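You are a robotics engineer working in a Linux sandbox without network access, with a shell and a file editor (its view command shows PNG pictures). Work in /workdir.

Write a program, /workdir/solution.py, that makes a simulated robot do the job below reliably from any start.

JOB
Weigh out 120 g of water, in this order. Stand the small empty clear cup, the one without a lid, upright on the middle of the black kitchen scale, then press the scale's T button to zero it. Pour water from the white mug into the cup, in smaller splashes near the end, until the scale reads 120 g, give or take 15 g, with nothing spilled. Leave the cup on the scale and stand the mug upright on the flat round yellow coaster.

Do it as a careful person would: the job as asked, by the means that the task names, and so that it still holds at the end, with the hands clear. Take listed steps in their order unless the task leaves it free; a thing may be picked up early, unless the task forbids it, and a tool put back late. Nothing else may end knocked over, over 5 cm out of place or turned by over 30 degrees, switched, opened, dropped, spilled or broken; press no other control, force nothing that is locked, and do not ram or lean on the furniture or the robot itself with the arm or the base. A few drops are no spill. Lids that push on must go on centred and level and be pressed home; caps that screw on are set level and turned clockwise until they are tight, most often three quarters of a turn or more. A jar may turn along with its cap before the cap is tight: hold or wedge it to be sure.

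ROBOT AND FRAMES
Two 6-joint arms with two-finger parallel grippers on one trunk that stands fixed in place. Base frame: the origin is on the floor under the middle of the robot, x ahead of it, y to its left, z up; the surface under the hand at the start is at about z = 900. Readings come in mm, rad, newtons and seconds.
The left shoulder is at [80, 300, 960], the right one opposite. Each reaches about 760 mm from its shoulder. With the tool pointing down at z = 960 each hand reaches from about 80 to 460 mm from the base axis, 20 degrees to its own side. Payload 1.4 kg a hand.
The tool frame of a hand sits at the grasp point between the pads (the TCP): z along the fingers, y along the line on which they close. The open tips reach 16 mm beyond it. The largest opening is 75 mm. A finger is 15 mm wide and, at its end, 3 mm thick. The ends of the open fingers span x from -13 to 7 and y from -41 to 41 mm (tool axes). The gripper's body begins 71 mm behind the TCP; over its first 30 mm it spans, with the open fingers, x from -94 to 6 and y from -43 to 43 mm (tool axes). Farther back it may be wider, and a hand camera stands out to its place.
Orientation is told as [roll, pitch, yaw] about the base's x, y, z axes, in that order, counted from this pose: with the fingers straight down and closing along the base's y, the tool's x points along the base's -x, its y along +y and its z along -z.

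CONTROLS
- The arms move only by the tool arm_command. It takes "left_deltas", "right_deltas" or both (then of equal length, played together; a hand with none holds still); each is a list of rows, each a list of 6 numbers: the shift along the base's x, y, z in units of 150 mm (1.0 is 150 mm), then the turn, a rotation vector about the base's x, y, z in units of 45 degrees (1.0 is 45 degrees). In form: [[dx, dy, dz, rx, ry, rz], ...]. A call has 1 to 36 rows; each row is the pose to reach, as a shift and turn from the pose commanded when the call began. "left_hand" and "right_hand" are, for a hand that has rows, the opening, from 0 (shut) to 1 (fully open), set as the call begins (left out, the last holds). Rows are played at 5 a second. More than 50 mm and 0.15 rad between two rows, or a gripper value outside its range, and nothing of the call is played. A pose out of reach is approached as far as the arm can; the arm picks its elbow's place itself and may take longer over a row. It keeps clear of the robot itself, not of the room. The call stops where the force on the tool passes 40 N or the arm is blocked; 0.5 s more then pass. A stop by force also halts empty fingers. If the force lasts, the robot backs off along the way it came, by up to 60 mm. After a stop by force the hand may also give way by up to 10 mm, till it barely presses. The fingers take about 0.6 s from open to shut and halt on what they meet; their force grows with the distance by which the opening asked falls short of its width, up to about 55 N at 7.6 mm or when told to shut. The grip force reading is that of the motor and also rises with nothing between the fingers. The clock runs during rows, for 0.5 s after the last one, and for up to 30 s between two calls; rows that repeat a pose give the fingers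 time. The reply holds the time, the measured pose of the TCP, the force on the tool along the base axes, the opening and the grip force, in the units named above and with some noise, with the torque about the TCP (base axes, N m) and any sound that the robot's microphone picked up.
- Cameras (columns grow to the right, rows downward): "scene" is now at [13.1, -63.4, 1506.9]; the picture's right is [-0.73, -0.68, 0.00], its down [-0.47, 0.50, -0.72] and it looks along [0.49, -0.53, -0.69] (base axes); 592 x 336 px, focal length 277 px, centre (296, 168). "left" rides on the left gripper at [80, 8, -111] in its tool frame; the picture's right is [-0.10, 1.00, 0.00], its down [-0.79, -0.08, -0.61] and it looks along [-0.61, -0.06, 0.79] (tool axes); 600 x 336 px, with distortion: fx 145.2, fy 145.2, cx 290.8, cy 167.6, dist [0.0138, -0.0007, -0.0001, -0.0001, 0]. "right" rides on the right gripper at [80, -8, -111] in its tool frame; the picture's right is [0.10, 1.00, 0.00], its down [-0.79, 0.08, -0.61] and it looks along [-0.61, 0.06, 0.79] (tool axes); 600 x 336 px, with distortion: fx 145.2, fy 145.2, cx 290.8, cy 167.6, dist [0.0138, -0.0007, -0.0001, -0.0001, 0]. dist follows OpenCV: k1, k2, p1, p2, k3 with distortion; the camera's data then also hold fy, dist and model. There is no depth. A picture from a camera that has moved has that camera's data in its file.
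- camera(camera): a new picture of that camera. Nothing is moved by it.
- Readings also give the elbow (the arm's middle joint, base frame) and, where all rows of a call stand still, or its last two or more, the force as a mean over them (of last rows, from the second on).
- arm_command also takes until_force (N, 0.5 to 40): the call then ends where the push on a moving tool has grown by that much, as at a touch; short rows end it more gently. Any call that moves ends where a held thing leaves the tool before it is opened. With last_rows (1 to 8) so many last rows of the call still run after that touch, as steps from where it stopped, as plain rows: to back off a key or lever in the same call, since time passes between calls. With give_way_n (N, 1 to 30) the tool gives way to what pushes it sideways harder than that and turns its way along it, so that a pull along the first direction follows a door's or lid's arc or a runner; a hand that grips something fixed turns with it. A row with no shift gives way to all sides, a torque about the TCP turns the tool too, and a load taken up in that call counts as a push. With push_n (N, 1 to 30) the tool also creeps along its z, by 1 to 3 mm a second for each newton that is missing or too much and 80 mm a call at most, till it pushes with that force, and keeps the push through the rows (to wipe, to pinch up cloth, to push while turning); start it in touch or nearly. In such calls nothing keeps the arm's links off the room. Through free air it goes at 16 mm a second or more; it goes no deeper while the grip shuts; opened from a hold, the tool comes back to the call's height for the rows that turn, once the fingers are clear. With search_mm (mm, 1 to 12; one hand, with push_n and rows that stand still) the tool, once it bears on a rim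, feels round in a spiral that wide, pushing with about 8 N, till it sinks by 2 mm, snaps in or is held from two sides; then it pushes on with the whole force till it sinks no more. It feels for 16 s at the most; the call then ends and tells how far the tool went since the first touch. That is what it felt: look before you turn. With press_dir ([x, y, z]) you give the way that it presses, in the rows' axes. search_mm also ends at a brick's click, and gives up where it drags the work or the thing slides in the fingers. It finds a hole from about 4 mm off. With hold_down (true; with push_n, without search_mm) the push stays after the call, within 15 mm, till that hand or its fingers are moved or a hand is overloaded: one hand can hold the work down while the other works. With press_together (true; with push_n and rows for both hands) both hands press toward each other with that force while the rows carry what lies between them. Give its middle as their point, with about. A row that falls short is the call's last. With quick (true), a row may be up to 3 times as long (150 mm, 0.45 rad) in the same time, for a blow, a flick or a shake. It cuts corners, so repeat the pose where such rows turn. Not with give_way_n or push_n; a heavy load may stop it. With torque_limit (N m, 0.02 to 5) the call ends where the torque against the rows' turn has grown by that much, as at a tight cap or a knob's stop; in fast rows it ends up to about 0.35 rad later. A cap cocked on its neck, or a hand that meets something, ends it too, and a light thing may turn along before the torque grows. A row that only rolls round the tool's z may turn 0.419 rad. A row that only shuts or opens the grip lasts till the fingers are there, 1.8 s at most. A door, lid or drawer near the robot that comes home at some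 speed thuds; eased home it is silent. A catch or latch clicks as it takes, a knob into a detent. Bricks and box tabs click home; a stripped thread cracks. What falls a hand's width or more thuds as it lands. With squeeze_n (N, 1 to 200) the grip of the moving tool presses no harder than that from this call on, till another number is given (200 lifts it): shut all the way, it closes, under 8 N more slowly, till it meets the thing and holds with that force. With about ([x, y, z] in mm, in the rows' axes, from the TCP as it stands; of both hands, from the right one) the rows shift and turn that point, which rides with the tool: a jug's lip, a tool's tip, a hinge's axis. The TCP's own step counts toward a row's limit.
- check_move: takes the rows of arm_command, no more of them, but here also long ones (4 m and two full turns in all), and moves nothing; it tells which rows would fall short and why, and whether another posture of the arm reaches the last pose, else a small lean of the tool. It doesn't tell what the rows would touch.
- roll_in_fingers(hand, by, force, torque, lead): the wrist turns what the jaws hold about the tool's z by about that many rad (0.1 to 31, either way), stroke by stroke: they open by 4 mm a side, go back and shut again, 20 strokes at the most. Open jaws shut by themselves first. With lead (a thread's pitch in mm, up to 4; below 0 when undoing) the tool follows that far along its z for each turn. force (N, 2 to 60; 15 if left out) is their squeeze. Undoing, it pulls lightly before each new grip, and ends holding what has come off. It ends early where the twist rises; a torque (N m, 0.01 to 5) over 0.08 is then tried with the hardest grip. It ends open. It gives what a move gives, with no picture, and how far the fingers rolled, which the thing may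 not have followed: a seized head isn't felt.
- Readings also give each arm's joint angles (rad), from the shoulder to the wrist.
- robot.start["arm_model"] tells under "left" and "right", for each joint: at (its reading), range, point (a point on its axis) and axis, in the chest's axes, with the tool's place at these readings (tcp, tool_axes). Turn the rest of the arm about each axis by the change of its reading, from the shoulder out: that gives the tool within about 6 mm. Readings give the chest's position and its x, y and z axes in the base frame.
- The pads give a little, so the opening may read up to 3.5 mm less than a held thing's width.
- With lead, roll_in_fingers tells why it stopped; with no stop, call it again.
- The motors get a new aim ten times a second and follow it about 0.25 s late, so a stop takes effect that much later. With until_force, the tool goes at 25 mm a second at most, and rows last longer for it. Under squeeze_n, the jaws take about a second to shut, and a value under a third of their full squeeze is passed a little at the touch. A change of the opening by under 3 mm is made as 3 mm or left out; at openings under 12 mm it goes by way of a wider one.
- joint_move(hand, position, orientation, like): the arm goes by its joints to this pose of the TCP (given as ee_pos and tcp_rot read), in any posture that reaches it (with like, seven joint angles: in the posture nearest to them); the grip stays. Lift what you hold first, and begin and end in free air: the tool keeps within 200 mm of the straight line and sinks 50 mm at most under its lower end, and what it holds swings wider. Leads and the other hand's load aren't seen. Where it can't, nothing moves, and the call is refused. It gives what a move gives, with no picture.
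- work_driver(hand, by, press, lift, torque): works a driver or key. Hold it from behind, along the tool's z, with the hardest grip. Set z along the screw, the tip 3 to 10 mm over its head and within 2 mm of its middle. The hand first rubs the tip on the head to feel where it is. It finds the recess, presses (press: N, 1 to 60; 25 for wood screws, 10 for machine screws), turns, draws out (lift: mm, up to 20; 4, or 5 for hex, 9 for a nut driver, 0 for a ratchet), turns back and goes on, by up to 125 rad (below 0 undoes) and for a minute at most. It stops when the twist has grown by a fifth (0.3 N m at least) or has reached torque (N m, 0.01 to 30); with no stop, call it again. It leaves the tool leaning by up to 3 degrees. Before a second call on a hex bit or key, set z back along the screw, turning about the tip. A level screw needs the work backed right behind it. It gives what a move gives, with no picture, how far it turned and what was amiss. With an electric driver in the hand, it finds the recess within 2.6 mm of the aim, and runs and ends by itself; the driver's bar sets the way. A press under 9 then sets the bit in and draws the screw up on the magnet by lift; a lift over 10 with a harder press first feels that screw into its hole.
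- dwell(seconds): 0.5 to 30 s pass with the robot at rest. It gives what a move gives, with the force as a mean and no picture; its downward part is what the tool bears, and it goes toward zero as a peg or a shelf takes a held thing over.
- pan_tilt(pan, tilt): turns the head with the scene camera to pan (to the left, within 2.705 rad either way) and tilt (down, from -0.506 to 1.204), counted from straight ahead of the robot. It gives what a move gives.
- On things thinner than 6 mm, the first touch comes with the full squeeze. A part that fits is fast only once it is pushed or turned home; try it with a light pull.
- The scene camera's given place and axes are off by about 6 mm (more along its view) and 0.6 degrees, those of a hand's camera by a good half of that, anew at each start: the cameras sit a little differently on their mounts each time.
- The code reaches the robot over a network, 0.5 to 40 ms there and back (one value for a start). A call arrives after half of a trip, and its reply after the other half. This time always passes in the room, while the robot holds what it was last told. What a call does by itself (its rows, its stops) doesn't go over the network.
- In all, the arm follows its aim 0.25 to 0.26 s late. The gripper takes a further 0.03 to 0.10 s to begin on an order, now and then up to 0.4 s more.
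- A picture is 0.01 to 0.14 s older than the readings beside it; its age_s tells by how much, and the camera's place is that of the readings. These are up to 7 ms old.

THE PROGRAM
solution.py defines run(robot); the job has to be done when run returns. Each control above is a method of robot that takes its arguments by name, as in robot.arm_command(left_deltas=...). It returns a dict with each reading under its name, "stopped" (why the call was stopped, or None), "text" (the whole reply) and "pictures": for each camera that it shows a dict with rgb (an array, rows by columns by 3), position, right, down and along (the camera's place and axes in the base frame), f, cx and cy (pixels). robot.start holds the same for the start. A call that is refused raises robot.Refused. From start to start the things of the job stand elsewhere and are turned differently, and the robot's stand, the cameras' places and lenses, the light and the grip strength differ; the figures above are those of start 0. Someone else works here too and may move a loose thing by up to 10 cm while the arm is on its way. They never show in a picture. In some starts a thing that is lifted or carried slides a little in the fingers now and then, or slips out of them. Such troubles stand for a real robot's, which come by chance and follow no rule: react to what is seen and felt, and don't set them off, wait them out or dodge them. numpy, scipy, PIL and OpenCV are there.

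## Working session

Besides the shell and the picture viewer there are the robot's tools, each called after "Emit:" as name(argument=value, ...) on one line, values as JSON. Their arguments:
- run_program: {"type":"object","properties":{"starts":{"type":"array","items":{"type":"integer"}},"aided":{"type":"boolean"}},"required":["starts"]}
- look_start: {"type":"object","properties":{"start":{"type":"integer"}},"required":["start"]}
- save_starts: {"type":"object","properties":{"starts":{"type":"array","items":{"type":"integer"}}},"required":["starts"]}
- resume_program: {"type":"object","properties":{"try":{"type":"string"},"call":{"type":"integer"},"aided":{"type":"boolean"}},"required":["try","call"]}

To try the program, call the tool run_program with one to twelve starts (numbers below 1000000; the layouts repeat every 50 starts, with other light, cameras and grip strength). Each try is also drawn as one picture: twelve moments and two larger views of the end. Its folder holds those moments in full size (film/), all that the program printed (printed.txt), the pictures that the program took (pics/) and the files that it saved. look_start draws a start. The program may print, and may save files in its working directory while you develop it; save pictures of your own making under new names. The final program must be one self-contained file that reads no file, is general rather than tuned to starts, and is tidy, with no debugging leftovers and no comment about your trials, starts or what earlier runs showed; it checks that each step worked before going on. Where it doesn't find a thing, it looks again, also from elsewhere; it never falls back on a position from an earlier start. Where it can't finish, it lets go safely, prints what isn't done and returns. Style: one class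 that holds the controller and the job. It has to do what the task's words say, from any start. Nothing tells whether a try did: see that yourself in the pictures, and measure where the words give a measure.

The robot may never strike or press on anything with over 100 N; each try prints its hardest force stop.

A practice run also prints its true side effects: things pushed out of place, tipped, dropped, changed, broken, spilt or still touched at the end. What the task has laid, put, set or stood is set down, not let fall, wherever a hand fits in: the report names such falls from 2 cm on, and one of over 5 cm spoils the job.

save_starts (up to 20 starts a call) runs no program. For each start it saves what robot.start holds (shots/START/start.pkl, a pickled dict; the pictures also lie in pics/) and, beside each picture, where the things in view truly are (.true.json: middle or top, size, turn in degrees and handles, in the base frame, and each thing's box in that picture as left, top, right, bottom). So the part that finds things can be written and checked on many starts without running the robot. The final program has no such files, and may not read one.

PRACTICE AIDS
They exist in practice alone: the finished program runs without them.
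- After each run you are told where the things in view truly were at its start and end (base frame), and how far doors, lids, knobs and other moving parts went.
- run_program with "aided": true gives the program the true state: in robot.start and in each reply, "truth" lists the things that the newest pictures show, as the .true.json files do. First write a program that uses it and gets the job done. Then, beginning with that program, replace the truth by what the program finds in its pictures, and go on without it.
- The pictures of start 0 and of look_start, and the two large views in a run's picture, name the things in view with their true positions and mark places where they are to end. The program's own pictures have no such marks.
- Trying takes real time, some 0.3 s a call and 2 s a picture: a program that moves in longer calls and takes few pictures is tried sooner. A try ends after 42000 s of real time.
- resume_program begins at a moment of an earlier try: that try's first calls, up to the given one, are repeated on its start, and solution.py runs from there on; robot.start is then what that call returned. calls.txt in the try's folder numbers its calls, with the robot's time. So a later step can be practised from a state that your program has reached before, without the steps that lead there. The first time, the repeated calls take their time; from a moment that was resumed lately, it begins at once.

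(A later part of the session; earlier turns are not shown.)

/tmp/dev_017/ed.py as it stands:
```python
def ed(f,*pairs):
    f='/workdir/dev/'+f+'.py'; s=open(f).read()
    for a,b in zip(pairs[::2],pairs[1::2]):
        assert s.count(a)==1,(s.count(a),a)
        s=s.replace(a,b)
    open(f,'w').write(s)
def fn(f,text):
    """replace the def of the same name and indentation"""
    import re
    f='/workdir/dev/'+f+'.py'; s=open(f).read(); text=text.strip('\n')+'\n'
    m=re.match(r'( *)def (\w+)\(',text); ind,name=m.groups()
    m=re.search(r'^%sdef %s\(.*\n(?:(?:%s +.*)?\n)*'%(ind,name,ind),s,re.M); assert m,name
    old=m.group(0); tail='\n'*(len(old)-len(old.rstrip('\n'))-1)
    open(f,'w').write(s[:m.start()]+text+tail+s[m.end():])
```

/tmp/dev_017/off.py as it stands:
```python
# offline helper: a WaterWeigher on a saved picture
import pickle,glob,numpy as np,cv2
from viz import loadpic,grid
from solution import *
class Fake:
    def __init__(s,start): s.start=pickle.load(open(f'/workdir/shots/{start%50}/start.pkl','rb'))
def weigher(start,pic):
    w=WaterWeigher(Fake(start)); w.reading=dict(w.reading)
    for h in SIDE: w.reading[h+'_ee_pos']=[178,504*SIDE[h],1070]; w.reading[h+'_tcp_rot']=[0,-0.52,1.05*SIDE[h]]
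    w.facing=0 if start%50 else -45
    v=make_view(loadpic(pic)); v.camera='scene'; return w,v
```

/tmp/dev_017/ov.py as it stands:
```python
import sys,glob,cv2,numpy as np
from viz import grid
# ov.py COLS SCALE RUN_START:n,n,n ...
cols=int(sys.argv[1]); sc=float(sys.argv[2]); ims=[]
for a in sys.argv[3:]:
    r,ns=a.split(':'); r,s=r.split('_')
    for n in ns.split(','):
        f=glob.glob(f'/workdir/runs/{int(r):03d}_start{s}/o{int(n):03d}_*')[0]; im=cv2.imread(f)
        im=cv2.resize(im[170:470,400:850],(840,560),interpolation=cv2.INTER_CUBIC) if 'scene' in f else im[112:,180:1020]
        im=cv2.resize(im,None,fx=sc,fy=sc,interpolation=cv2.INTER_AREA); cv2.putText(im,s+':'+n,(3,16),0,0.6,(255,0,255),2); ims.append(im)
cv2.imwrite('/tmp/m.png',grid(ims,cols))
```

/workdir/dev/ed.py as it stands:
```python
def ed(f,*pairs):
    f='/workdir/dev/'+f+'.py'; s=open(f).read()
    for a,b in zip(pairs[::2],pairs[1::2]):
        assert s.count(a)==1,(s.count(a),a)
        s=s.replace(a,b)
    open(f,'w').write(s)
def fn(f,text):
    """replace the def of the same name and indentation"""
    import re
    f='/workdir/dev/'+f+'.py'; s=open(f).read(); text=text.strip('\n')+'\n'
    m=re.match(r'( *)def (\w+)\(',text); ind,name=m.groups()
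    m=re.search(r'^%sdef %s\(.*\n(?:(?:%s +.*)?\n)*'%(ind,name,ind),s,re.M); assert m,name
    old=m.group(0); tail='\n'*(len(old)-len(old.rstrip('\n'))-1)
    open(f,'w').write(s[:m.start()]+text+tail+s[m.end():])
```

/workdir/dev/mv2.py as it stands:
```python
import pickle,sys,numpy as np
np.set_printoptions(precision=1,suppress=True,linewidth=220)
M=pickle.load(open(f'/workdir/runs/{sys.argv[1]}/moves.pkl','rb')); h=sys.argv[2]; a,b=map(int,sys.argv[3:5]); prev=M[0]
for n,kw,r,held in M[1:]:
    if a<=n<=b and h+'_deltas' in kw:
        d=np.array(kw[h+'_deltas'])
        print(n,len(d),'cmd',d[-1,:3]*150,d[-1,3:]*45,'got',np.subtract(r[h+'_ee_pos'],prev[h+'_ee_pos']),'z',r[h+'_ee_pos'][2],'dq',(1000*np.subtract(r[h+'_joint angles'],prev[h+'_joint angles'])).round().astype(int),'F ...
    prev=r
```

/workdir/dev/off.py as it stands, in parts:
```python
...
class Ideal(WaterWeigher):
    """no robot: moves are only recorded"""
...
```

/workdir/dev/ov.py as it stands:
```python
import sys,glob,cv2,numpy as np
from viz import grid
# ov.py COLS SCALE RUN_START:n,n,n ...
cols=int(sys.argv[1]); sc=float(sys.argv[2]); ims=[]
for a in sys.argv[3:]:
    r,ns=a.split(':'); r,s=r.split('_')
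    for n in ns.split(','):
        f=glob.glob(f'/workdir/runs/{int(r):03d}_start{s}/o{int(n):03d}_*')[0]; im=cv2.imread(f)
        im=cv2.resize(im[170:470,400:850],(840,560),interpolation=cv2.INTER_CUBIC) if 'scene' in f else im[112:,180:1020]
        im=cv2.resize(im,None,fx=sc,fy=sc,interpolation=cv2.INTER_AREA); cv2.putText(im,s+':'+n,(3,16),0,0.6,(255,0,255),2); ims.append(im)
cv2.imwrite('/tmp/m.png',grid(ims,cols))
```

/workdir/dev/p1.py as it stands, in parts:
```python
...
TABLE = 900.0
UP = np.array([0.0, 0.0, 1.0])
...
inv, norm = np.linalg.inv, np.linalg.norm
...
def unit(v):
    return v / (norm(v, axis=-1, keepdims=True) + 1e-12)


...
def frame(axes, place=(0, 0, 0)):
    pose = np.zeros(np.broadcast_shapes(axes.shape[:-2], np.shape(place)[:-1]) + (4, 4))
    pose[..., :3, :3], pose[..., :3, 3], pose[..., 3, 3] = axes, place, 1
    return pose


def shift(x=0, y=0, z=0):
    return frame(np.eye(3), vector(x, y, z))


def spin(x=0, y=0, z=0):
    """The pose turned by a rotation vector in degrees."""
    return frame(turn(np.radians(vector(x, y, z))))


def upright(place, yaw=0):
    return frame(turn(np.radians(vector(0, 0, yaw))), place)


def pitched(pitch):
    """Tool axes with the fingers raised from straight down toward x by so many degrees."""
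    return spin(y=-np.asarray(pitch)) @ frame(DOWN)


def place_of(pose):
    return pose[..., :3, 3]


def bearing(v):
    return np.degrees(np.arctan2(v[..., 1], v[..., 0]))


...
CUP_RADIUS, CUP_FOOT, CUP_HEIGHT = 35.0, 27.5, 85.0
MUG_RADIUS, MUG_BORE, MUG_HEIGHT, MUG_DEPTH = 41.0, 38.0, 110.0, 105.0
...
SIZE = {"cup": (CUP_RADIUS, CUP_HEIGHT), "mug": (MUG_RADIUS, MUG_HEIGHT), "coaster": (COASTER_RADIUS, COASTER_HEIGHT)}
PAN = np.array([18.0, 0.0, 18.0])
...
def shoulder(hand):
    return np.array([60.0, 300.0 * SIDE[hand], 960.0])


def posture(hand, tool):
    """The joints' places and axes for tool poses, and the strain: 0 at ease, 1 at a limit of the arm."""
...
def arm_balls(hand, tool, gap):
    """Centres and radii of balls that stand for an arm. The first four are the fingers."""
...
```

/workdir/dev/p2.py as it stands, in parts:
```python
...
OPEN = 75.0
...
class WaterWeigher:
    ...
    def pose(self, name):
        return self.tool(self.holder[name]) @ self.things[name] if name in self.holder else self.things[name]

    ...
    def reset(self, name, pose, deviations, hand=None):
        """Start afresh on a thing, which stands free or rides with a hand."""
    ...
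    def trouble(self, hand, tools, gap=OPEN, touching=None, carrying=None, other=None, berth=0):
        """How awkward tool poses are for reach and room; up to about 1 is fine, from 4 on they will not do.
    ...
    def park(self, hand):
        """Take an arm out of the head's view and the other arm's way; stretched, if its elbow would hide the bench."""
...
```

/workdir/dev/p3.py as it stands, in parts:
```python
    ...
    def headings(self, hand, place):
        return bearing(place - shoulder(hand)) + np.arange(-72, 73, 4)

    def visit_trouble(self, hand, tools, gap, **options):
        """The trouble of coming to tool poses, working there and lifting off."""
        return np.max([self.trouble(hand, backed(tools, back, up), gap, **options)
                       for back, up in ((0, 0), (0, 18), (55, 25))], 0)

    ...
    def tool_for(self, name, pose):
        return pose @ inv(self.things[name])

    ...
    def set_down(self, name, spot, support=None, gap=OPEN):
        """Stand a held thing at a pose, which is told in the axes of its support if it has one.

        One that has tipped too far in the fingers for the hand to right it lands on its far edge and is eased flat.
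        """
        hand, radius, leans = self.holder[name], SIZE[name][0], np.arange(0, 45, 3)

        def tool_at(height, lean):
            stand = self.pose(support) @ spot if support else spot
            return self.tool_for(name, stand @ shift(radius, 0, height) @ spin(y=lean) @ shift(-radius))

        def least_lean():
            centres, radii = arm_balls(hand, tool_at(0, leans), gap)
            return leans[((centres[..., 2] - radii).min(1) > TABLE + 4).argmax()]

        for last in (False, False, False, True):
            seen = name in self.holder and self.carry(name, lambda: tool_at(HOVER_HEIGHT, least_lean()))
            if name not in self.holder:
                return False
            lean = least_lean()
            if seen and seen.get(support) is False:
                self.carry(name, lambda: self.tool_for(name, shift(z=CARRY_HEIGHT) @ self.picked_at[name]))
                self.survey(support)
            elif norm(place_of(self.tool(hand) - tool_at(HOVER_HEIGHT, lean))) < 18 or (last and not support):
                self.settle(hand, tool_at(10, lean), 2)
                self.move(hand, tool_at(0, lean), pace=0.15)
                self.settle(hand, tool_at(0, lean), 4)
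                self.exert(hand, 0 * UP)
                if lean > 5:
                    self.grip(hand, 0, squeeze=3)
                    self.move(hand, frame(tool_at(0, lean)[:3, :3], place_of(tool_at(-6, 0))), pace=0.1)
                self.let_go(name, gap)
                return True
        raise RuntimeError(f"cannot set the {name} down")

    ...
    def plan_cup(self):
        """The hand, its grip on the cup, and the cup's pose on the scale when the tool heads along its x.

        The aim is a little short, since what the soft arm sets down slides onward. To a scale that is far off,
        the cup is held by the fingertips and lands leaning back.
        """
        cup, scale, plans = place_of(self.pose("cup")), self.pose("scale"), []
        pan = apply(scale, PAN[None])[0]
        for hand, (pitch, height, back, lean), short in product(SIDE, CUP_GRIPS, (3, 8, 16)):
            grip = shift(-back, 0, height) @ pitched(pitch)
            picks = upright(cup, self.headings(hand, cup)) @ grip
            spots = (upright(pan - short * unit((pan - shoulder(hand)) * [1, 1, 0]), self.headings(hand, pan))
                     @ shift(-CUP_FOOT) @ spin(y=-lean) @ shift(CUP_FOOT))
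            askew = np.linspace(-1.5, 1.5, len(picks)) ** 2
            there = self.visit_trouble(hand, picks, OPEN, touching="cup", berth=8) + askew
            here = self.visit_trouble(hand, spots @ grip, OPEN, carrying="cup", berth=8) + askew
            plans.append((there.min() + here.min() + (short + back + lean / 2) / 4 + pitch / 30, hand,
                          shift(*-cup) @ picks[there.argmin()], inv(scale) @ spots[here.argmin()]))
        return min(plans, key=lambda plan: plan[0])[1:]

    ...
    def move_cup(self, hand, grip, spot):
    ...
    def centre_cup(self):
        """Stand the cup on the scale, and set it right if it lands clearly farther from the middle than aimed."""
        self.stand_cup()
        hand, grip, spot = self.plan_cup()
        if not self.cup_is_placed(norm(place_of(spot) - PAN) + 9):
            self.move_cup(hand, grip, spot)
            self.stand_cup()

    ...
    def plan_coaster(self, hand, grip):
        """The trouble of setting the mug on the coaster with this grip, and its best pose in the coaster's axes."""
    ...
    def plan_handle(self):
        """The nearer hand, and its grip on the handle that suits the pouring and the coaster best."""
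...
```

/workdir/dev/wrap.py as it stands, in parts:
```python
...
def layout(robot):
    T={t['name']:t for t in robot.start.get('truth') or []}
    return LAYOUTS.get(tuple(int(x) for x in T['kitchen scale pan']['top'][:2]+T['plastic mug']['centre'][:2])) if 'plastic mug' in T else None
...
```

```bash
cd /workdir && awk '$1>=20 && $1<=106' runs/029_start243/printed.txt | cut -c1-210; ./py dev/mv2.py 029_start243 left 76 96 | cut -c1-220
```

```text
 23  39.4   look S sc+100/0 co+100/0 mu+98/0 cu+100/0 |L f43[ 2.3 -2.9 -2.8] o81:2/0.3 sc+83/0 co-51/0 mu+96/0 cu+73/1   E  cup[-3  1  0] mug[ 2 -3  0] yaw-3
 26  41.1   look S sc+100/0 co+100/0 mu+97/0 cu+100/0 |L f40[ 2.4 -2.9 -2.9] o78:1/0.1 sc+85/0 co+61/0 mu+75/0 cu+66/0   E  cup[-3  1  0] mug[ 1 -3  0] yaw-3
 29  42.8   look S sc+100/0 co+100/0 mu+95/0 cu+100/0 |L f47[ 2.4 -3.  -3. ] o75:0/0.0 sc+89/0 co-46/0 mu+61/0 cu+62/0   E  cup[-3  1  0] mug[ 1 -3  0] yaw-3
 32  44.5   look S sc+100/0 co+100/0 mu+100/0 cu+95/0 |L f46[ 2.4 -3.  -3.1] o69:0/0.0 sc+93/0 co-26/0 mu+62/0 cu+85/0   E  cup[-4  1  0] mug[ 1 -3  0] yaw-3
 35  51.2 pick ['cup', 'left', 75.0, 67.0, 8] -> True gap 67.9 cup[-4  0 -1] (0 57 62) tilt 0.0/0 mug[ 1 -3  0] yaw-3
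 37  53.7   LOOSE cup [0.48, 0.7, 0.67]
 39  53.7   look L o61:1/0.1 sc+97/0 co-38/0 cu+67/0 |S sc+100/0 co+100/0 mu+100/0 cu+100/0   E  cup[-8  0 -1] (1 63 52) tilt 9.9/9 mug[ 1 -3  0] yaw-3
 39  53.7  carry cup [ 655.   -8. 1003.] az -26 pitch 52 strain 1.73
 43  57.9   look L o62:1/0.2 sc+86/0 co+57/0 mu?34/0 cu+68/0 |S sc+100/0 co+100/0 mu+98/0 cu+100/0   E  cup[-4  0  0] (0 62 50) tilt 7.9/5 mug[ 2 -3  0] yaw-3
 47  62.3   look L o61:2/0.3 sc+78/1 co-53/1 mu+53/0 cu+76/0 |S sc+100/0 co+100/0 mu+100/0 cu+94/0   E  cup[-3  0  0] (-1 63 50) tilt 4.2/2 mug[ 1 -3  0] yaw-3
 49  65.5   LOOSE cup [0.63, 0.72, 0.67]
 51  65.5   LOOSE left joints [0.07, 0.71]
 51  65.5   look L o72:33/5.2 sc+98/2 co+57/0 mu+51/2 cu+72/1 |S sc+93/0 co+100/0 mu+98/0 cu+71/0   E  cup[-2  3  2] (-2 64 54) tilt 5.4/3 mug[ 0 -2  0] yaw-2
 58  75.2   settle False left 6 [ 11.3 -16.7  21.2] [-0.4 -0.9 -0.5]
 63  79.9   look L o75:33/4.7 sc+100/0 co+56/0 mu+67/1 cu+62/0 |S sc+100/0 co+100/0 mu+100/0 cu+94/0   E  cup[-4  2  0] (-3 65 54) tilt 6.5/8 mug[ 0 -2  0] yaw-3
 69  88.0   settle False left 5 [ 5.9 -9.1 23.8] [ 1.5  2.9 -0.1]
 72  92.3   LOOSE cup [0.46, 0.58, 0.67]
 74  92.3   look L o68:1/0.1 sc+91/2 co-42/0 mu+70/0 cu+59/0 |S sc+100/0 co+100/0 mu+97/0 cu+100/0   E  cup[ 0  0 -1] (-1 62 63) tilt 7.7/8 mug[ 0 -2  0] yaw-3
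 77  98.1   settle False left 2 [ 5.9 -3.1 19.1] [ 0.2  0.3 -0.3]
 79 100.3   LOOSE cup [0.32, 0.66, 0.69]
 81 100.3   look L o65:1/0.1 sc+88/0 co-42/0 mu+52/0 cu+61/0 |S sc+100/0 co+100/0 mu+97/0 cu+100/0   E  cup[-1  1  1] (3 58 76) tilt 13.4/9 mug[ 0 -2  0] yaw-3
 84 105.9   settle False left 2 [ 4.9 -2.5 18.2] [ 0.1 -0.4  0.1]
 84 105.9 !!carry None
 84 105.9  carry cup [ 660.  -11. 1000.] az -26 pitch 73 strain 0.16
 86 108.1   LOOSE cup [0.32, 0.58, 0.63]
 88 108.1   look L o41:0/0.0 sc-58/1 co-0/0 mu-41/0 cu+63/0 |S sc+100/0 co+100/0 mu+94/0   E  cup[1 0 4] (7 58 97) tilt 24.8/14 mug[ 0 -2  0] yaw-3
 91 113.5 !!short left [ 0.8  0.2 15.7] [-0.3 -0.7  0. ]
 91 113.5   settle False left 2 [ 0.8  0.2 15.7] [-0.3 -0.8  0. ]
 95 115.0   look L o45:0/0.0 sc+79/1 co-44/0 mu-25/1 cu+61/0 |S sc+100/0 co+100/0 mu+94/0   E  cup[0 2 3] (9 58 98) tilt 23.0/13 mug[ 0 -2  0] yaw-3
101 124.8 let_go cup ([648.0, -11.0, 978.0], 10, [930.0, 1027.0]) [6.3, -2.7, 1.9]
104 129.7 set_down ['cup', 'scale'] -> True 
104 129.7  travel left [ 178.  503. 1070.] az 59 pitch 29 strain 0.00
106 136.1 survey ['scale', 'cup'] -> None  sc+100/0 co+100/0 mu+95/0 cu+83/2 cup[-3  2  0] mug[ 0 -2  0] yaw-3
106 136.1 OFF first est [-6.4  4.5] true [-3.  3.]
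106 136.1 OFF plan right [-2.7 -1.3  0. ]
76 5 cmd [  9.7 -13.5  10.9] [ 1.3  3.9 -0.1] got [  3.4 -10.    0.1] z 991.5 dq [  12  103    0 -263  267    6    9] F [-3.7, 4.1, 0.1] [0.0, -0.1, -0.05]
77 4 cmd [-6.4  2.3 -8.7] [-0.4 -0.8 -0. ] got [ 0.2 -0.5  0.2] z 991.7 dq [   0  -35    0  104 -121    1    3] F [5.6, -2.2, 2.8] [0.02, 0.03, -0.01]
78 8 cmd [ 0.6 -0.3 -6.8] [ 0.5  0.8 -0.4] got [-2.7  0.7 -1.4] z 990.3 dq [ 0 -9  0 11  5 -1 -1] F [-7.1, 4.2, 1.1] [-0.02, -0.07, 0.06]
82 9 cmd [5.1 0.  6.1] [-5.8 -9.5  0.2] got [ 5.2 -2.2  1.3] z 991.6 dq [  -1  -45    0  225 -359   -9    0] F [3.3, -1.4, 2.7] [0.12, 0.13, 0.07]
83 4 cmd [ 9.7 -4.   9.8] [0.4 0.8 0.1] got [ 3.7 -1.8  0.3] z 991.9 dq [ -2  30   0 -94 113   2   5] F [-4.5, 2.8, 0.2] [0.01, -0.08, 0.01]
84 4 cmd [-5.6  2.7 -7.5] [-0.4 -0.8 -0. ] got [0.1 0.1 0.1] z 992.0 dq [  0 -13   0  59 -94  -4   0] F [7.2, -3.9, 3.9] [0.33, 0.57, 0.04]
85 8 cmd [ 1.6  0.3 -5.8] [0.8 0.5 0.2] got [-2.2  0.8 -1. ] z 991.0 dq [ 0 -6  0 12  4  0  0] F [-5.2, 3.2, 1.3] [-0.07, -0.12, -0.01]
89 5 cmd [ 22.4 -11.1   6.8] [-2.3 -3.2 -0.6] got [17.2 -8.7  2.9] z 993.9 dq [  -4   76    0 -124   22   -8    0] F [-7.1, 4.0, 1.2] [0.27, 0.34, 0.01]
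90 4 cmd [ 9.2 -4.  15.9] [-0.3 -1.4  0.1] got [ 9.3 -4.7  2.7] z 996.6 dq [  0  44   0 -80  26   0  -2] F [-11.2, 5.7, -0.8] [-0.03, -0.07, 0.01]
91 4 cmd [ -0.5   0.3 -17.8] [-0.  0. -0.] got [ 1.1 -1.3  2.9] z 999.5 dq [  2   0   0   4 -20   0   0] F [0.4, -0.7, 0.5] [0.11, 0.16, 0.01]
92 5 cmd [ 1.2  1.4 22.8] [-0.4 -1.2  0.1] got [0.6 0.2 8.2] z 1007.7 dq [ -2  -2   0 -28  29   0  -2] F [-2.2, 0.5, -2.3] [-0.05, -0.01, 0.02]
96 4 cmd [ 8.   0.5 -8. ] [1.6 2.3 0.6] got [ 5.8  0.5 10.6] z 1018.3 dq [  -1   26    0 -103   93    7   -5] F [-8.4, 4.1, -1.5] [-0.09, -0.08, -0.05]
```

```bash
cd /workdir && ls runs/029_start243 | grep '^o0[4-9]' | tr '\n' ' '; ./py dev/ov.py 4 0.45 29_243:45,47,49,51,61,63,72,74,86,88,93,95; ./py dev/mv2.py 029_start243 left 40 75 | cut -c1-200
```

```text
o041_left.jpg o042_left.jpg o043_scene.jpg o045_left.jpg o046_left.jpg o047_scene.jpg o049_left.jpg o050_left.jpg o051_scene.jpg o061_left.jpg o062_left.jpg o063_scene.jpg o072_left.jpg o073_left.jpg o074_scene.jpg o079_left.jpg o080_left.jpg o081_scene.jpg o086_left.jpg o087_left.jpg o088_scene.jpg o093_left.jpg o094_left.jpg o095_scene.jpg 40 16 cmd [ 38.9 -88.8  -8.2] [ 1.1  4.9 -8.7] got [ 37.2 -88.    5.3] z 1007.8 dq [ 159  195    0 -334  201   14   -5] F [-4.8, 1.6, -0.6] [-0.01, -0.1, -0.01]
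44 17 cmd [  20.6 -101.5    3.3] [ 1.4  3.9 -8.9] got [  22.8 -100.5    4.7] z 1012.5 dq [ 154  258    0 -474  281    4   -5] F [-7.3, 1.8, -1.9] [-0.02, -0.04, 0.01]
48 19 cmd [   0.6 -113.3    2.1] [ 1.2  4.  -8.8] got [  6.1 -72.7  15.6] z 1028.1 dq [ 103  325    0 -662  344    1    5] F [-7.1, 4.0, -1.5] [-0.04, -0.14, -0.02]
52 8 cmd [ 5.4 -8.3 48.6] [-6.1 -9.   0.1] got [ 4.3 -8.6 31.3] z 1059.4 dq [   5 -168    0  297 -269  -10   24] F [9.2, -3.9, 4.5] [0.06, 0.0, -0.03]
53 6 cmd [ -2.9 -34.6 -22.3] [ 2.6  3.3 -2.7] got [ -6.3 -24.4 -40.7] z 1018.7 dq [  37  245    0 -389  257    5   -2] F [-0.9, 1.2, 0.0] [0.02, 0.03, -0.03]
54 5 cmd [  2.9 -12.6  36.1] [-2.1 -3.9 -1.1] got [ 1.1 -6.1 47.2] z 1065.9 dq [  8 -40   0 -35 -39   0  -1] F [0.0, 0.1, -0.9] [-0.04, 0.05, -0.01]
55 4 cmd [  1.   -7.6 -25.6] [ 1.7  3.3 -0.8] got [ -0.3  -1.8 -11.3] z 1054.6 dq [  2 -28   0  90 -42  -1   0] F [-4.9, 2.8, -1.7] [-0.02, -0.11, 0.01]
56 3 cmd [ 1.9 -5.9 -3.9] [ 0.5  1.1 -0.2] got [-0.5 -0.7 -3.3] z 1051.3 dq [  2 -16   0  39 -17   1   0] F [-2.2, 2.2, -0.6] [-0.04, -0.07, 0.0]
57 3 cmd [ 2.3 -5.4 -1.4] [ 0.4  0.9 -0.2] got [ -2.   -0.2 -10.1] z 1041.2 dq [  2  51   0 -84  65  -1   0] F [-0.7, 2.7, -0.5] [0.0, -0.01, 0.05]
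58 4 cmd [-3.6 15.5 -6.6] [ 0.  -0.4  0.3] got [ -4.3   9.2 -13.9] z 1027.3 dq [ -13 -173    0  387 -206   -7   -6] F [10.6, -6.5, 3.1] [0.02, 0.05, 0.07]
59 5 cmd [-10.7  16.9  -4. ] [0.2 0.3 0.5] got [-11.1  18.8  -5.5] z 1021.8 dq [ -19 -131    0  252 -114  -11   -6] F [7.1, -4.6, 2.0] [0.03, 0.08, 0.06]
60 13 cmd [  8.1 -20.5   7.3] [-0.5 -0.5 -0.4] got [  8.3 -17.9  24.4] z 1046.2 dq [  21   82    0 -210   84   11    3] F [-7.0, 3.9, -3.3] [0.01, -0.05, -0.04]
64 7 cmd [ -2.7   7.6 -38.5] [ 3.1  5.1 -0.4] got [ -3.    4.9 -34.5] z 1011.7 dq [ -5  47   0 -15  61  -6  -7] F [0.8, -1.2, 0.4] [0.01, -0.01, 0.01]
65 4 cmd [  8.1 -19.    2.9] [ 0.2  1.1 -0. ] got [  6.4 -10.    6.6] z 1018.3 dq [  10  176    0 -367  192    6    7] F [-6.0, 3.6, -0.1] [-0.03, -0.12, -0.02]
66 3 cmd [ 3.3 -5.7 -2.5] [ 0.4  0.8 -0.1] got [ -2.3  -0.8 -11.3] z 1007.0 dq [ 2 -1  0 32 -3  0  0] F [-5.8, 3.7, -1.4] [-0.03, -0.08, -0.05]
67 3 cmd [ 4.9 -5.1 11.3] [-0.5 -0.7 -0.1] got [ 0.6 -0.5  2.3] z 1009.3 dq [  0  33   0 -74  36   0   0] F [0.4, -0.8, -0.4] [0.03, 0.02, -0.03]
68 3 cmd [ 4.9 -4.9  7. ] [-0.3 -0.4 -0.1] got [ -2.4   0.6 -22.7] z 986.6 dq [  2  47   0 -36  39   0   0] F [0.8, -0.1, -0.6] [0.07, 0.07, -0.07]
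69 6 cmd [ -8.6  13.8 -36.8] [ 0.1  0.  -0.2] got [0.5 3.5 4. ] z 990.6 dq [  -5 -285    0  610 -433   -2    0] F [11.1, -6.0, 6.2] [0.07, 0.1, 0.04]
70 5 cmd [-10.   11.5  -4.5] [-1.5 -3.   0.1] got [-8.9  9.4 -0.8] z 989.8 dq [  -9 -132    0  294 -238  -11   -5] F [5.4, -3.4, 2.8] [0.08, 0.01, 0.09]
71 11 cmd [  5.2 -13.8  10.4] [1.4 3.1 0. ] got [ 2.4 -3.8  0.8] z 990.6 dq [   5  104    0 -262  255    7    2] F [-6.6, 4.1, -0.9] [-0.05, -0.13, -0.08]
75 9 cmd [-2.4 -0.3 -5.5] [-3.8 -9.   0. ] got [ 1.5 -2.3  0.8] z 991.4 dq [   7 -127    0  368 -434   19   -6] F [9.0, -3.8, 3.1] [0.01, 0.09, -0.02]
```

View /tmp/m.png

```text
The path /tmp/m.png does not exist. Please provide a valid path.
```

```bash
cd /workdir && ./py dev/ov.py 4 0.45 29_243:45,47,49,51,61,63,72,74,86,88,93,95; ls -la /tmp/m.png; cp /tmp/m.png /workdir/pics/ov_243.png
```

```text
-rw-r--r-- 1 agent agent 1553603 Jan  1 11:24 /tmp/m.png
```

View /workdir/pics/ov_243.png

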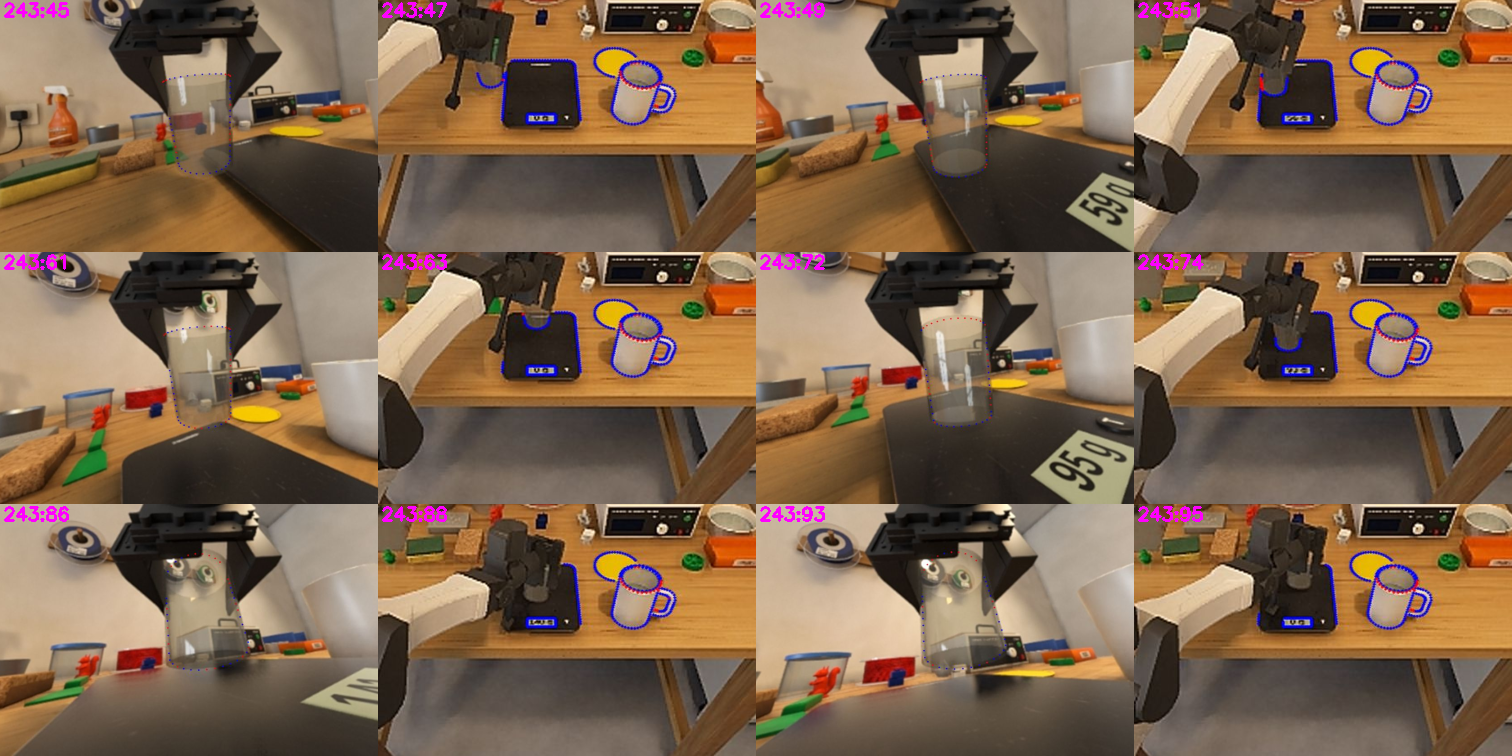

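```bash
cd /workdir; cat dev/clear.py | head -40; grep -n "^SIZE\|^CUP_\|^MUG_\|^PAN\|^COASTER" solution.py; grep -n -A32 "^def posture" solution.py; grep -n -A14 "^def shift\|^def arm_balls" solution.py
```

```text
from off import *
import sys
def minroom(w,h,skip=()):
    P=np.concatenate([np.array([blend(a,b,t) for a,b in zip(p,p[1:]) for t in (0,.5,1)]) for p in w.paths]); w.paths=[]
    return ' '.join('%s%3d'%(n[0],min(99,w.room(h,P,n,w.gaps[h]).min())) for n in TALL if n not in skip)+' s%.1f'%posture(h,P).strain.max()
for L in (map(int,sys.argv[1:]) if sys.argv[1:] else range(50)):
    try: w=Ideal(L)
    except Exception: continue
    w.look_out=lambda *a:True
    out='%2d'%L; ps=w.paths
    h,grip,spot=w.plan_cup(); w.paths=[]
    ok=w.close_in('cup',h,lambda: shift(*place_of(w.pose('cup')))@grip,CUP_STAGES,OPEN); n=len(w.paths)
    out+=' | cup %s %d%d %s'%(h[0],ok,n,minroom(w,h))
    w.tools[h]=shift(*place_of(w.pose('cup')))@grip; w.reset('cup',upright(place_of(w.pose('cup')),bearing(grip[:3,2])),[0]*6,h)
    w.move(h,backed(w.tools[h],0,38)); w.travel(h,w.tool_for('cup',w.pose('scale')@spot@shift(z=22))); w.move(h,w.tool_for('cup',w.pose('scale')@spot))
    w.reset('cup',w.pose('scale')@spot,[0]*6); w.move(h,backed(w.tools[h],55,25)); w.move(h,backed(w.tools[h],25,35))
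    out+=' > '+minroom(w,h,['cup']); w.park(h); out+=' > '+minroom(w,h)
    h,press=w.plan_press(); w.travel(h,backed(w.pose('scale')@press@spin(y=-18),25,110)); w.gaps[h]=0
    ok=w.close_in('scale',h,lambda:w.pose('scale')@press,BUTTON_STAGES,0); t=w.pose('scale')@press; w.move(h,t,backed(t,15,70)); w.park(h)
    out+=' | T %s %d %s'%(h[0],ok,minroom(w,h))
    h,grip=w.plan_handle(); yaws=bearing(w.pose('mug')[:3,0])+YAWS; c=w.handle_trouble(h,grip,yaws); turned=c[0]>c.min()+2
    if turned: w.things['mug']=upright(place_of(w.pose('mug')),yaws[c.argmin()])
    w.gaps[h]=50; ok=w.close_in('mug',h,lambda:w.pose('mug')@grip,HANDLE_STAGES,50); n=len(w.paths)
    print(out+' | mug %s%s %d%d %s'%(h[0],'t' if turned else ' ',ok,n,minroom(w,h)))
145:CUP_RADIUS, CUP_FOOT, CUP_HEIGHT = 35.0, 27.5, 85.0
146:MUG_RADIUS, MUG_BORE, MUG_HEIGHT, MUG_DEPTH = 41.0, 38.0, 110.0, 105.0
147:MUG_GRAMS = 95.0
149:COASTER_RADIUS, COASTER_HEIGHT = 56.0, 4.0
150:SIZE = {"cup": (CUP_RADIUS, CUP_HEIGHT), "mug": (MUG_RADIUS, MUG_HEIGHT), "coaster": (COASTER_RADIUS, COASTER_HEIGHT)}
151:PAN = np.array([18.0, 0.0, 18.0])
579:CUP_GRIPS = ((52, 48, 0, 0), (57, 48, 0, 0), (63, 56, 0, 0), (69, 64, 0, 0),  # pitch, height, back, lean
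584:CUP_STAGES = ((90, 110), (81, 83), (72, 56), (62, 30))  # back, up
198:def posture(hand, tool):
199-    """The joints' places and axes for tool poses, and the strain: 0 at ease, 1 at a limit of the arm."""
200-    along, wrist = tool[..., :3, 2], apply(tool, WRIST[None])[..., 0, :]
201-    out = unit((wrist - shoulder(hand)) * [1, 1, 0])
202-    across = np.cross(UP, out)
203-    link = unit(along - dot(along, across)[..., None] * across)
204-    root, bend = shoulder(hand) + 20 * out, wrist - WRIST_LINK * link
205-    span = norm(bend - root, axis=-1)
206-    spread = np.arccos(np.clip((UPPER_ARM ** 2 + span ** 2 - FOREARM ** 2) / (2 * UPPER_ARM * span), -1, 1))
207-    lean = np.arctan2(dot(bend - root, out), (bend - root)[..., 2]) - spread
208-    elbow = root + UPPER_ARM * (np.sin(lean)[..., None] * out + np.cos(lean)[..., None] * UP)
209-    forearm, swivel = unit(bend - elbow), np.cross(across, link)
210-    flex = np.arctan2(dot(np.cross(forearm, link), across), dot(forearm, link)) - 0.24
211-    sway = np.arcsin(np.clip(dot(along, across), -1, 1))
212-    roll = np.arctan2(dot(np.cross(swivel, tool[..., :3, 0]), along), dot(swivel, tool[..., :3, 0]))
213-    strain = np.max([(span - 455) / 47, (230 - span) / 100, (abs(lean - 0.26) - 1.45) / 0.3,
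214-                     (abs(flex) - 1.2) / 0.3, (abs(sway) - 0.85) / 0.45, (abs(roll) - 1.7) / 0.3,
215-                     (130 - dot(wrist - shoulder(hand), out)) / 90, 0 * span], axis=0)
216-    angles = np.stack([np.arctan2(out[..., 1], out[..., 0]), lean,
217-                       np.arccos(np.clip(dot(forearm, elbow - root) / UPPER_ARM, -1, 1)), flex, -sway, roll], -1)
218-    return SimpleNamespace(strain=strain, angles=angles, places=[shoulder(hand), root, elbow, bend, wrist, wrist],
219-                           axes=[UP, across, across, across, swivel, along])
220-
221-
222-def joint_twists(hand, tool):
223-    arm = posture(hand, tool)
224-    return np.hstack([arm.axes, np.cross(arm.places, arm.axes)])
225-
226-
227-def bent(hand, tool, angles):
228-    """The motion of a tool when the arm's joints turn by small angles."""
229-    return np.linalg.multi_dot(list(screw(joint_twists(hand, tool) * angles[:, None])))
230-
48:def shift(x=0, y=0, z=0):
49-    return frame(np.eye(3), vector(x, y, z))
50-
51-
52-def spin(x=0, y=0, z=0):
53-    """The pose turned by a rotation vector in degrees."""
54-    return frame(turn(np.radians(vector(x, y, z))))
55-
56-
57-def upright(place, yaw=0):
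58-    return frame(turn(np.radians(vector(0, 0, yaw))), place)
59-
60-
61-def pitched(pitch):
62-    """Tool axes with the fingers raised from straight down toward x by so many degrees."""
--
249:def arm_balls(hand, tool, gap):
250-    """Centres and radii of balls that stand for an arm. The first four are the fingers."""
251-    half = gap / 2
252-    balls = np.array([(-2, half, 7, 9), (-2, -half, 7, 9), (-20, half + 4, -30, 22), (-20, -half - 4, -30, 22),
253-                      (-16, 30, -80, 26), (-16, -30, -80, 26), (-72, 30, -80, 26), (-72, -30, -80, 26),
254-                      (-44, 0, -125, 38), (30, 0, -125, 18), (84, 8 * SIDE[hand], -117, 21), (*WRIST, 48)])
255-    _, root, elbow, bend, _, _ = posture(hand, tool).places
256-    limb = np.stack([bend, (2 * bend + elbow) / 3, (bend + 2 * elbow) / 3, elbow, (elbow + root) / 2], -2)
257-    return np.concatenate([apply(tool, balls[:, :3]), limb], -2), np.r_[balls[:, 3], [52] * 5]
258-
259-
260-# ---------------------------------------------------------------- pictures
261-
262-FIT_NOISE = np.diag([0.006] * 3 + [0.9] * 3) ** 2
263-
```

```bash
cd /workdir && cat dev/off.py | head -30; ./py - <<'E'
from off import *
LE=np.arange(-14,45,2)
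def both(w,name,h,spot_old,spot,support,gap):
    r=SIZE[name][0]
    def ta(sp,height,lean):
        e=r*np.sign(lean)
        return w.tool_for(name,w.pose(support)@sp@shift(e,0,height)@spin(y=lean)@shift(-e))
    le=np.arange(0,45,3); c,rad=arm_balls(h,ta(spot_old,0,le),gap); old=le[((c[...,2]-rad).min(1)>TABLE+4).argmax()]
    old+=round(np.degrees(np.arcsin(-spot_old[2,0])))
    cost=w.trouble(h,ta(spot,0,LE),gap,carrying=name)+0.7*abs(LE); new=LE[cost.argmin()]
    return '%3d/%3d(%.1f)'%(old,new,posture(h,ta(spot,0,new)).strain)
for L in (0,1,2,10,17,25,29,40,42,43):
    w=Ideal(L); h,grip,spot=w.plan_cup(); out='%2d cup'%L
    up=upright((*spot[:2,3],PAN[2]),bearing(spot[:3,0]))
    w.tools[h]=shift(*place_of(w.pose('cup')))@grip; w.reset('cup',upright(place_of(w.pose('cup')),bearing(grip[:3,2])),[0]*6,h); base=w.things['cup']
    for p in (-20,-10,0,10,20):
        w.things['cup']=spin(y=p)@base; G=inv(w.things['cup']); out+='  p%d:'%np.degrees(np.arctan2(G[0,2],-G[2,2]))+both(w,'cup',h,spot,up,'scale',OPEN)
    print(out)
    w.reset('cup',w.pose('scale')@up,[0]*6); w.park(h)
    h,grip=w.plan_handle(); w.tools[h]=w.pose('mug')@grip; w.reset('mug',w.pose('mug'),[0]*6,h); base=w.things['mug']; out='   mug'
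    for p in (0,-10,-20,-30,-45):
        w.things['mug']=spin(y=-p)@base; G=inv(w.things['mug']); sp=w.plan_coaster(h,G)[1]; out+='  p%d:'%np.degrees(np.arctan2(G[0,2],-G[2,2]))+both(w,'mug',h,sp,sp,'coaster',50)
    print(out)
E
```

```text
# offline helper: a WaterWeigher on a saved picture
import pickle,glob,numpy as np,cv2
from viz import loadpic,grid
from solution import *
class Fake:
    def __init__(s,start): s.start=pickle.load(open(f'/workdir/shots/{start%50}/start.pkl','rb'))
def weigher(start,pic):
    w=WaterWeigher(Fake(start)); w.reading=dict(w.reading)
    for h in SIDE: w.reading[h+'_ee_pos']=[178,504*SIDE[h],1070]; w.reading[h+'_tcp_rot']=[0,-0.52,1.05*SIDE[h]]
    w.facing=0 if start%50 else -45
    v=make_view(loadpic(pic)); v.camera='scene'; return w,v
import json
from dv import true_pose,TN
def truth_of(start):
    T={}
    for f in glob.glob(f'/workdir/shots/{start%50}/pics/*.true.json'):
        d=json.load(open(f))
        for t in (d if isinstance(d,list) else d.get('things',d.get('truth'))): T[t['name']]=t
    return T
class Ideal(WaterWeigher):
    """no robot: moves are only recorded"""
    def __init__(s,start):
        s.tools={}; s.gaps={'left':75,'right':75}; f=Fake(start); s.reading=f.start
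        for h in SIDE: s.tools[h]=WaterWeigher.read(s,h)
        super().__init__(f); T=truth_of(start); s.paths=[]
        for n in SHAPES: s.things[n]=true_pose(T,n)
        s.facing=bearing(s.things['scale'][:3,0])
        for h in SIDE: s.park(h)
    def read(s,h): return s.tools[h]
    def gap(s,h): return s.gaps[h]
 0 cup  p32:  0/  0(0.0)  p42:  0/  0(0.0)  p52:  0/  0(0.0)  p62:  0/  0(0.0)  p72:  3/ 10(0.0)
   mug  p59:  0/  0(0.0)  p69:  0/  0(0.2)  p79:  6/  6(0.0)  p89: 12/ 12(0.1)  p105: 21/ 22(0.3)
 1 cup  p31:  0/  0(0.5)  p41:  0/  0(0.0)  p52:  0/  0(0.0)  p61:  0/  2(0.0)  p71:  3/ 10(0.0)
   mug  p59:  0/  0(0.0)  p70:  0/  0(0.0)  p79:  6/  6(0.0)  p89: 12/ 12(0.0)  p105: 21/ 22(0.0)
 2 cup  p32:  0/ -6(0.8)  p42:  0/  0(0.5)  p52:  0/  0(0.0)  p62:  0/  2(0.0)  p72:  3/ 10(0.0)
   mug  p59:  0/  0(0.0)  p69:  0/  0(0.0)  p79:  6/  6(0.0)  p89: 12/ 12(0.0)  p105: 21/ 22(0.0)
10 cup  p32:  0/ -6(0.8)  p42:  0/  0(0.5)  p52:  0/  0(0.0)  p62:  0/  2(0.0)  p72:  3/ 10(0.0)
   mug  p59:  0/  0(0.0)  p69:  0/  0(0.0)  p79:  6/  6(0.0)  p89: 12/ 12(0.0)  p105: 21/ 22(0.0)
17 cup  p42:  0/-10(0.8)  p52:  0/ -2(0.7)  p62:  0/  0(0.1)  p72:  0/  8(0.2)  p82:  9/ 16(0.2)
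   mug  p59:  0/  0(0.0)  p70:  0/  0(0.0)  p79:  6/  6(0.0)  p89: 12/ 12(0.0)  p105: 21/ 22(0.0)
25 cup  p32:  0/ -4(0.8)  p41:  0/  0(0.3)  p52:  0/  0(0.0)  p62:  0/  0(0.0)  p71:  3/  8(0.0)
   mug  p59:  0/  0(0.0)  p70:  0/  0(0.0)  p79:  6/  6(0.0)  p89: 12/ 12(0.0)  p105: 21/ 22(0.0)
29 cup  p43:  0/ -6(0.8)  p53:  0/  0(0.5)  p63:  0/  0(0.0)  p72:  0/  8(0.0)  p82:  9/ 16(0.0)
   mug  p65:  0/  0(0.0)  p75:  3/  2(0.0)  p85:  9/  8(0.0)  p95: 15/ 14(0.0)  p110: 24/ 24(0.0)
40 cup  p42:  0/ -6(0.8)  p52:  0/  0(0.5)  p63:  0/  0(0.0)  p72:  0/  8(0.0)  p82:  9/ 16(0.0)
   mug  p65:  0/  0(0.2)  p75:  3/  2(0.0)  p85:  9/  8(0.0)  p95: 15/ 14(0.0)  p110: 24/ 24(0.1)
42 cup  p39:-14/-14(2.3)  p49:-14/-14(1.5)  p59:-14/-14(0.8)  p69:-11/ -6(0.9)  p79: -5/  0(0.9)
   mug  p70:  0/  0(0.6)  p80:  6/  4(0.4)  p90:  9/ 10(0.4)  p99: 15/ 16(0.5)  p115: 24/ 24(0.9)
43 cup  p42:  0/-12(0.9)  p53:  0/ -4(0.9)  p63:  0/  0(0.4)  p72:  0/  8(0.5)  p82:  9/ 16(0.5)
   mug  p59:  0/  0(0.0)  p69:  0/  0(0.0)  p79:  6/  6(0.0)  p89: 12/ 12(0.0)  p105: 21/ 22(0.0)
```

```bash
cd /workdir && ./py - <<'E'
from ed import *
ed('p3','''        One that has tipped too far in the fingers for the hand to right it lands on its far edge and is eased flat.
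        """
        hand, radius, leans = self.holder[name], SIZE[name][0], np.arange(0, 45, 3)

        def tool_at(height, lean):
            stand = self.pose(support) @ spot if support else spot
            return self.tool_for(name, stand @ shift(radius, 0, height) @ spin(y=lean) @ shift(-radius))

        def least_lean():
            centres, radii = arm_balls(hand, tool_at(0, leans), gap)
            return leans[((centres[..., 2] - radii).min(1) > TABLE + 4).argmax()]
''','''        Where the hand lacks the room or reach to hold it upright, it lands on an edge and rocks or is eased flat.
        """
        hand, leans = self.holder[name], np.arange(-14, 45, 2)
        foot, may_rock = (CUP_FOOT, 16) if name == "cup" else (MUG_RADIUS, 5)

        def tool_at(height, lean):
            stand, edge = self.pose(support) @ spot if support else spot, foot * np.sign(lean)
            return self.tool_for(name, stand @ shift(edge, 0, height) @ spin(y=lean) @ shift(-edge))

        def least_lean():
            return leans[(self.trouble(hand, tool_at(0, leans), gap, carrying=name) + 0.7 * abs(leans)).argmin()]
''','if lean > 5:','if lean > may_rock:',
'''            spots = (upright(pan - short * unit((pan - shoulder(hand)) * [1, 1, 0]), self.headings(hand, pan))
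                     @ shift(-CUP_FOOT) @ spin(y=-lean) @ shift(CUP_FOOT))
''','''            spots = upright(pan - short * unit((pan - shoulder(hand)) * [1, 1, 0]), self.headings(hand, pan))
            landings = spots @ shift(-CUP_FOOT) @ spin(y=-lean) @ shift(CUP_FOOT) @ grip
''','self.visit_trouble(hand, spots @ grip, OPEN, carrying="cup", berth=8)','self.visit_trouble(hand, landings, OPEN, carrying="cup", berth=8)')
E
cat > dev/pivot.py <<'E'
# the cup is gripped 10 deg steeper or flatter than planned, as if it had pivoted in the fingers
def _pour(s):
    s.in_cup=120
Dev.pour=_pour; Dev.tare=lambda s:None
def _off(s,tag):
    T=s.robot.truth; s.log('OFF',tag,'est',(place_of(inv(s.pose('scale'))@s.pose('cup'))-PAN)[:2],'true',np.subtract(T['rinsing cup']['centre'],T['kitchen scale pan']['top'])[:2])
def _centre(s):
    d={43:-11,17:-14,26:-14,29:-16,1:10,10:10}.get(layout(s.robot),0)
    hand,grip,spot=s.plan_cup(); g=frame((upright(0*UP,bearing(grip[:3,2]))@pitched(np.degrees(np.arccos(-grip[2,2]))+d))[:3,:3],place_of(grip))
    s.move_cup(hand,g,spot); _off(s,'first %d'%d)
    WaterWeigher.centre_cup(s); _off(s,'end')
Dev.centre_cup=_centre
_tm=Dev.take_mug
def _take(s):
    h=_tm(s); s.in_mug=s.in_mug or 330; return h
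Dev.take_mug=_take
E
./build pivot
```

```text
1631 solution.py
```

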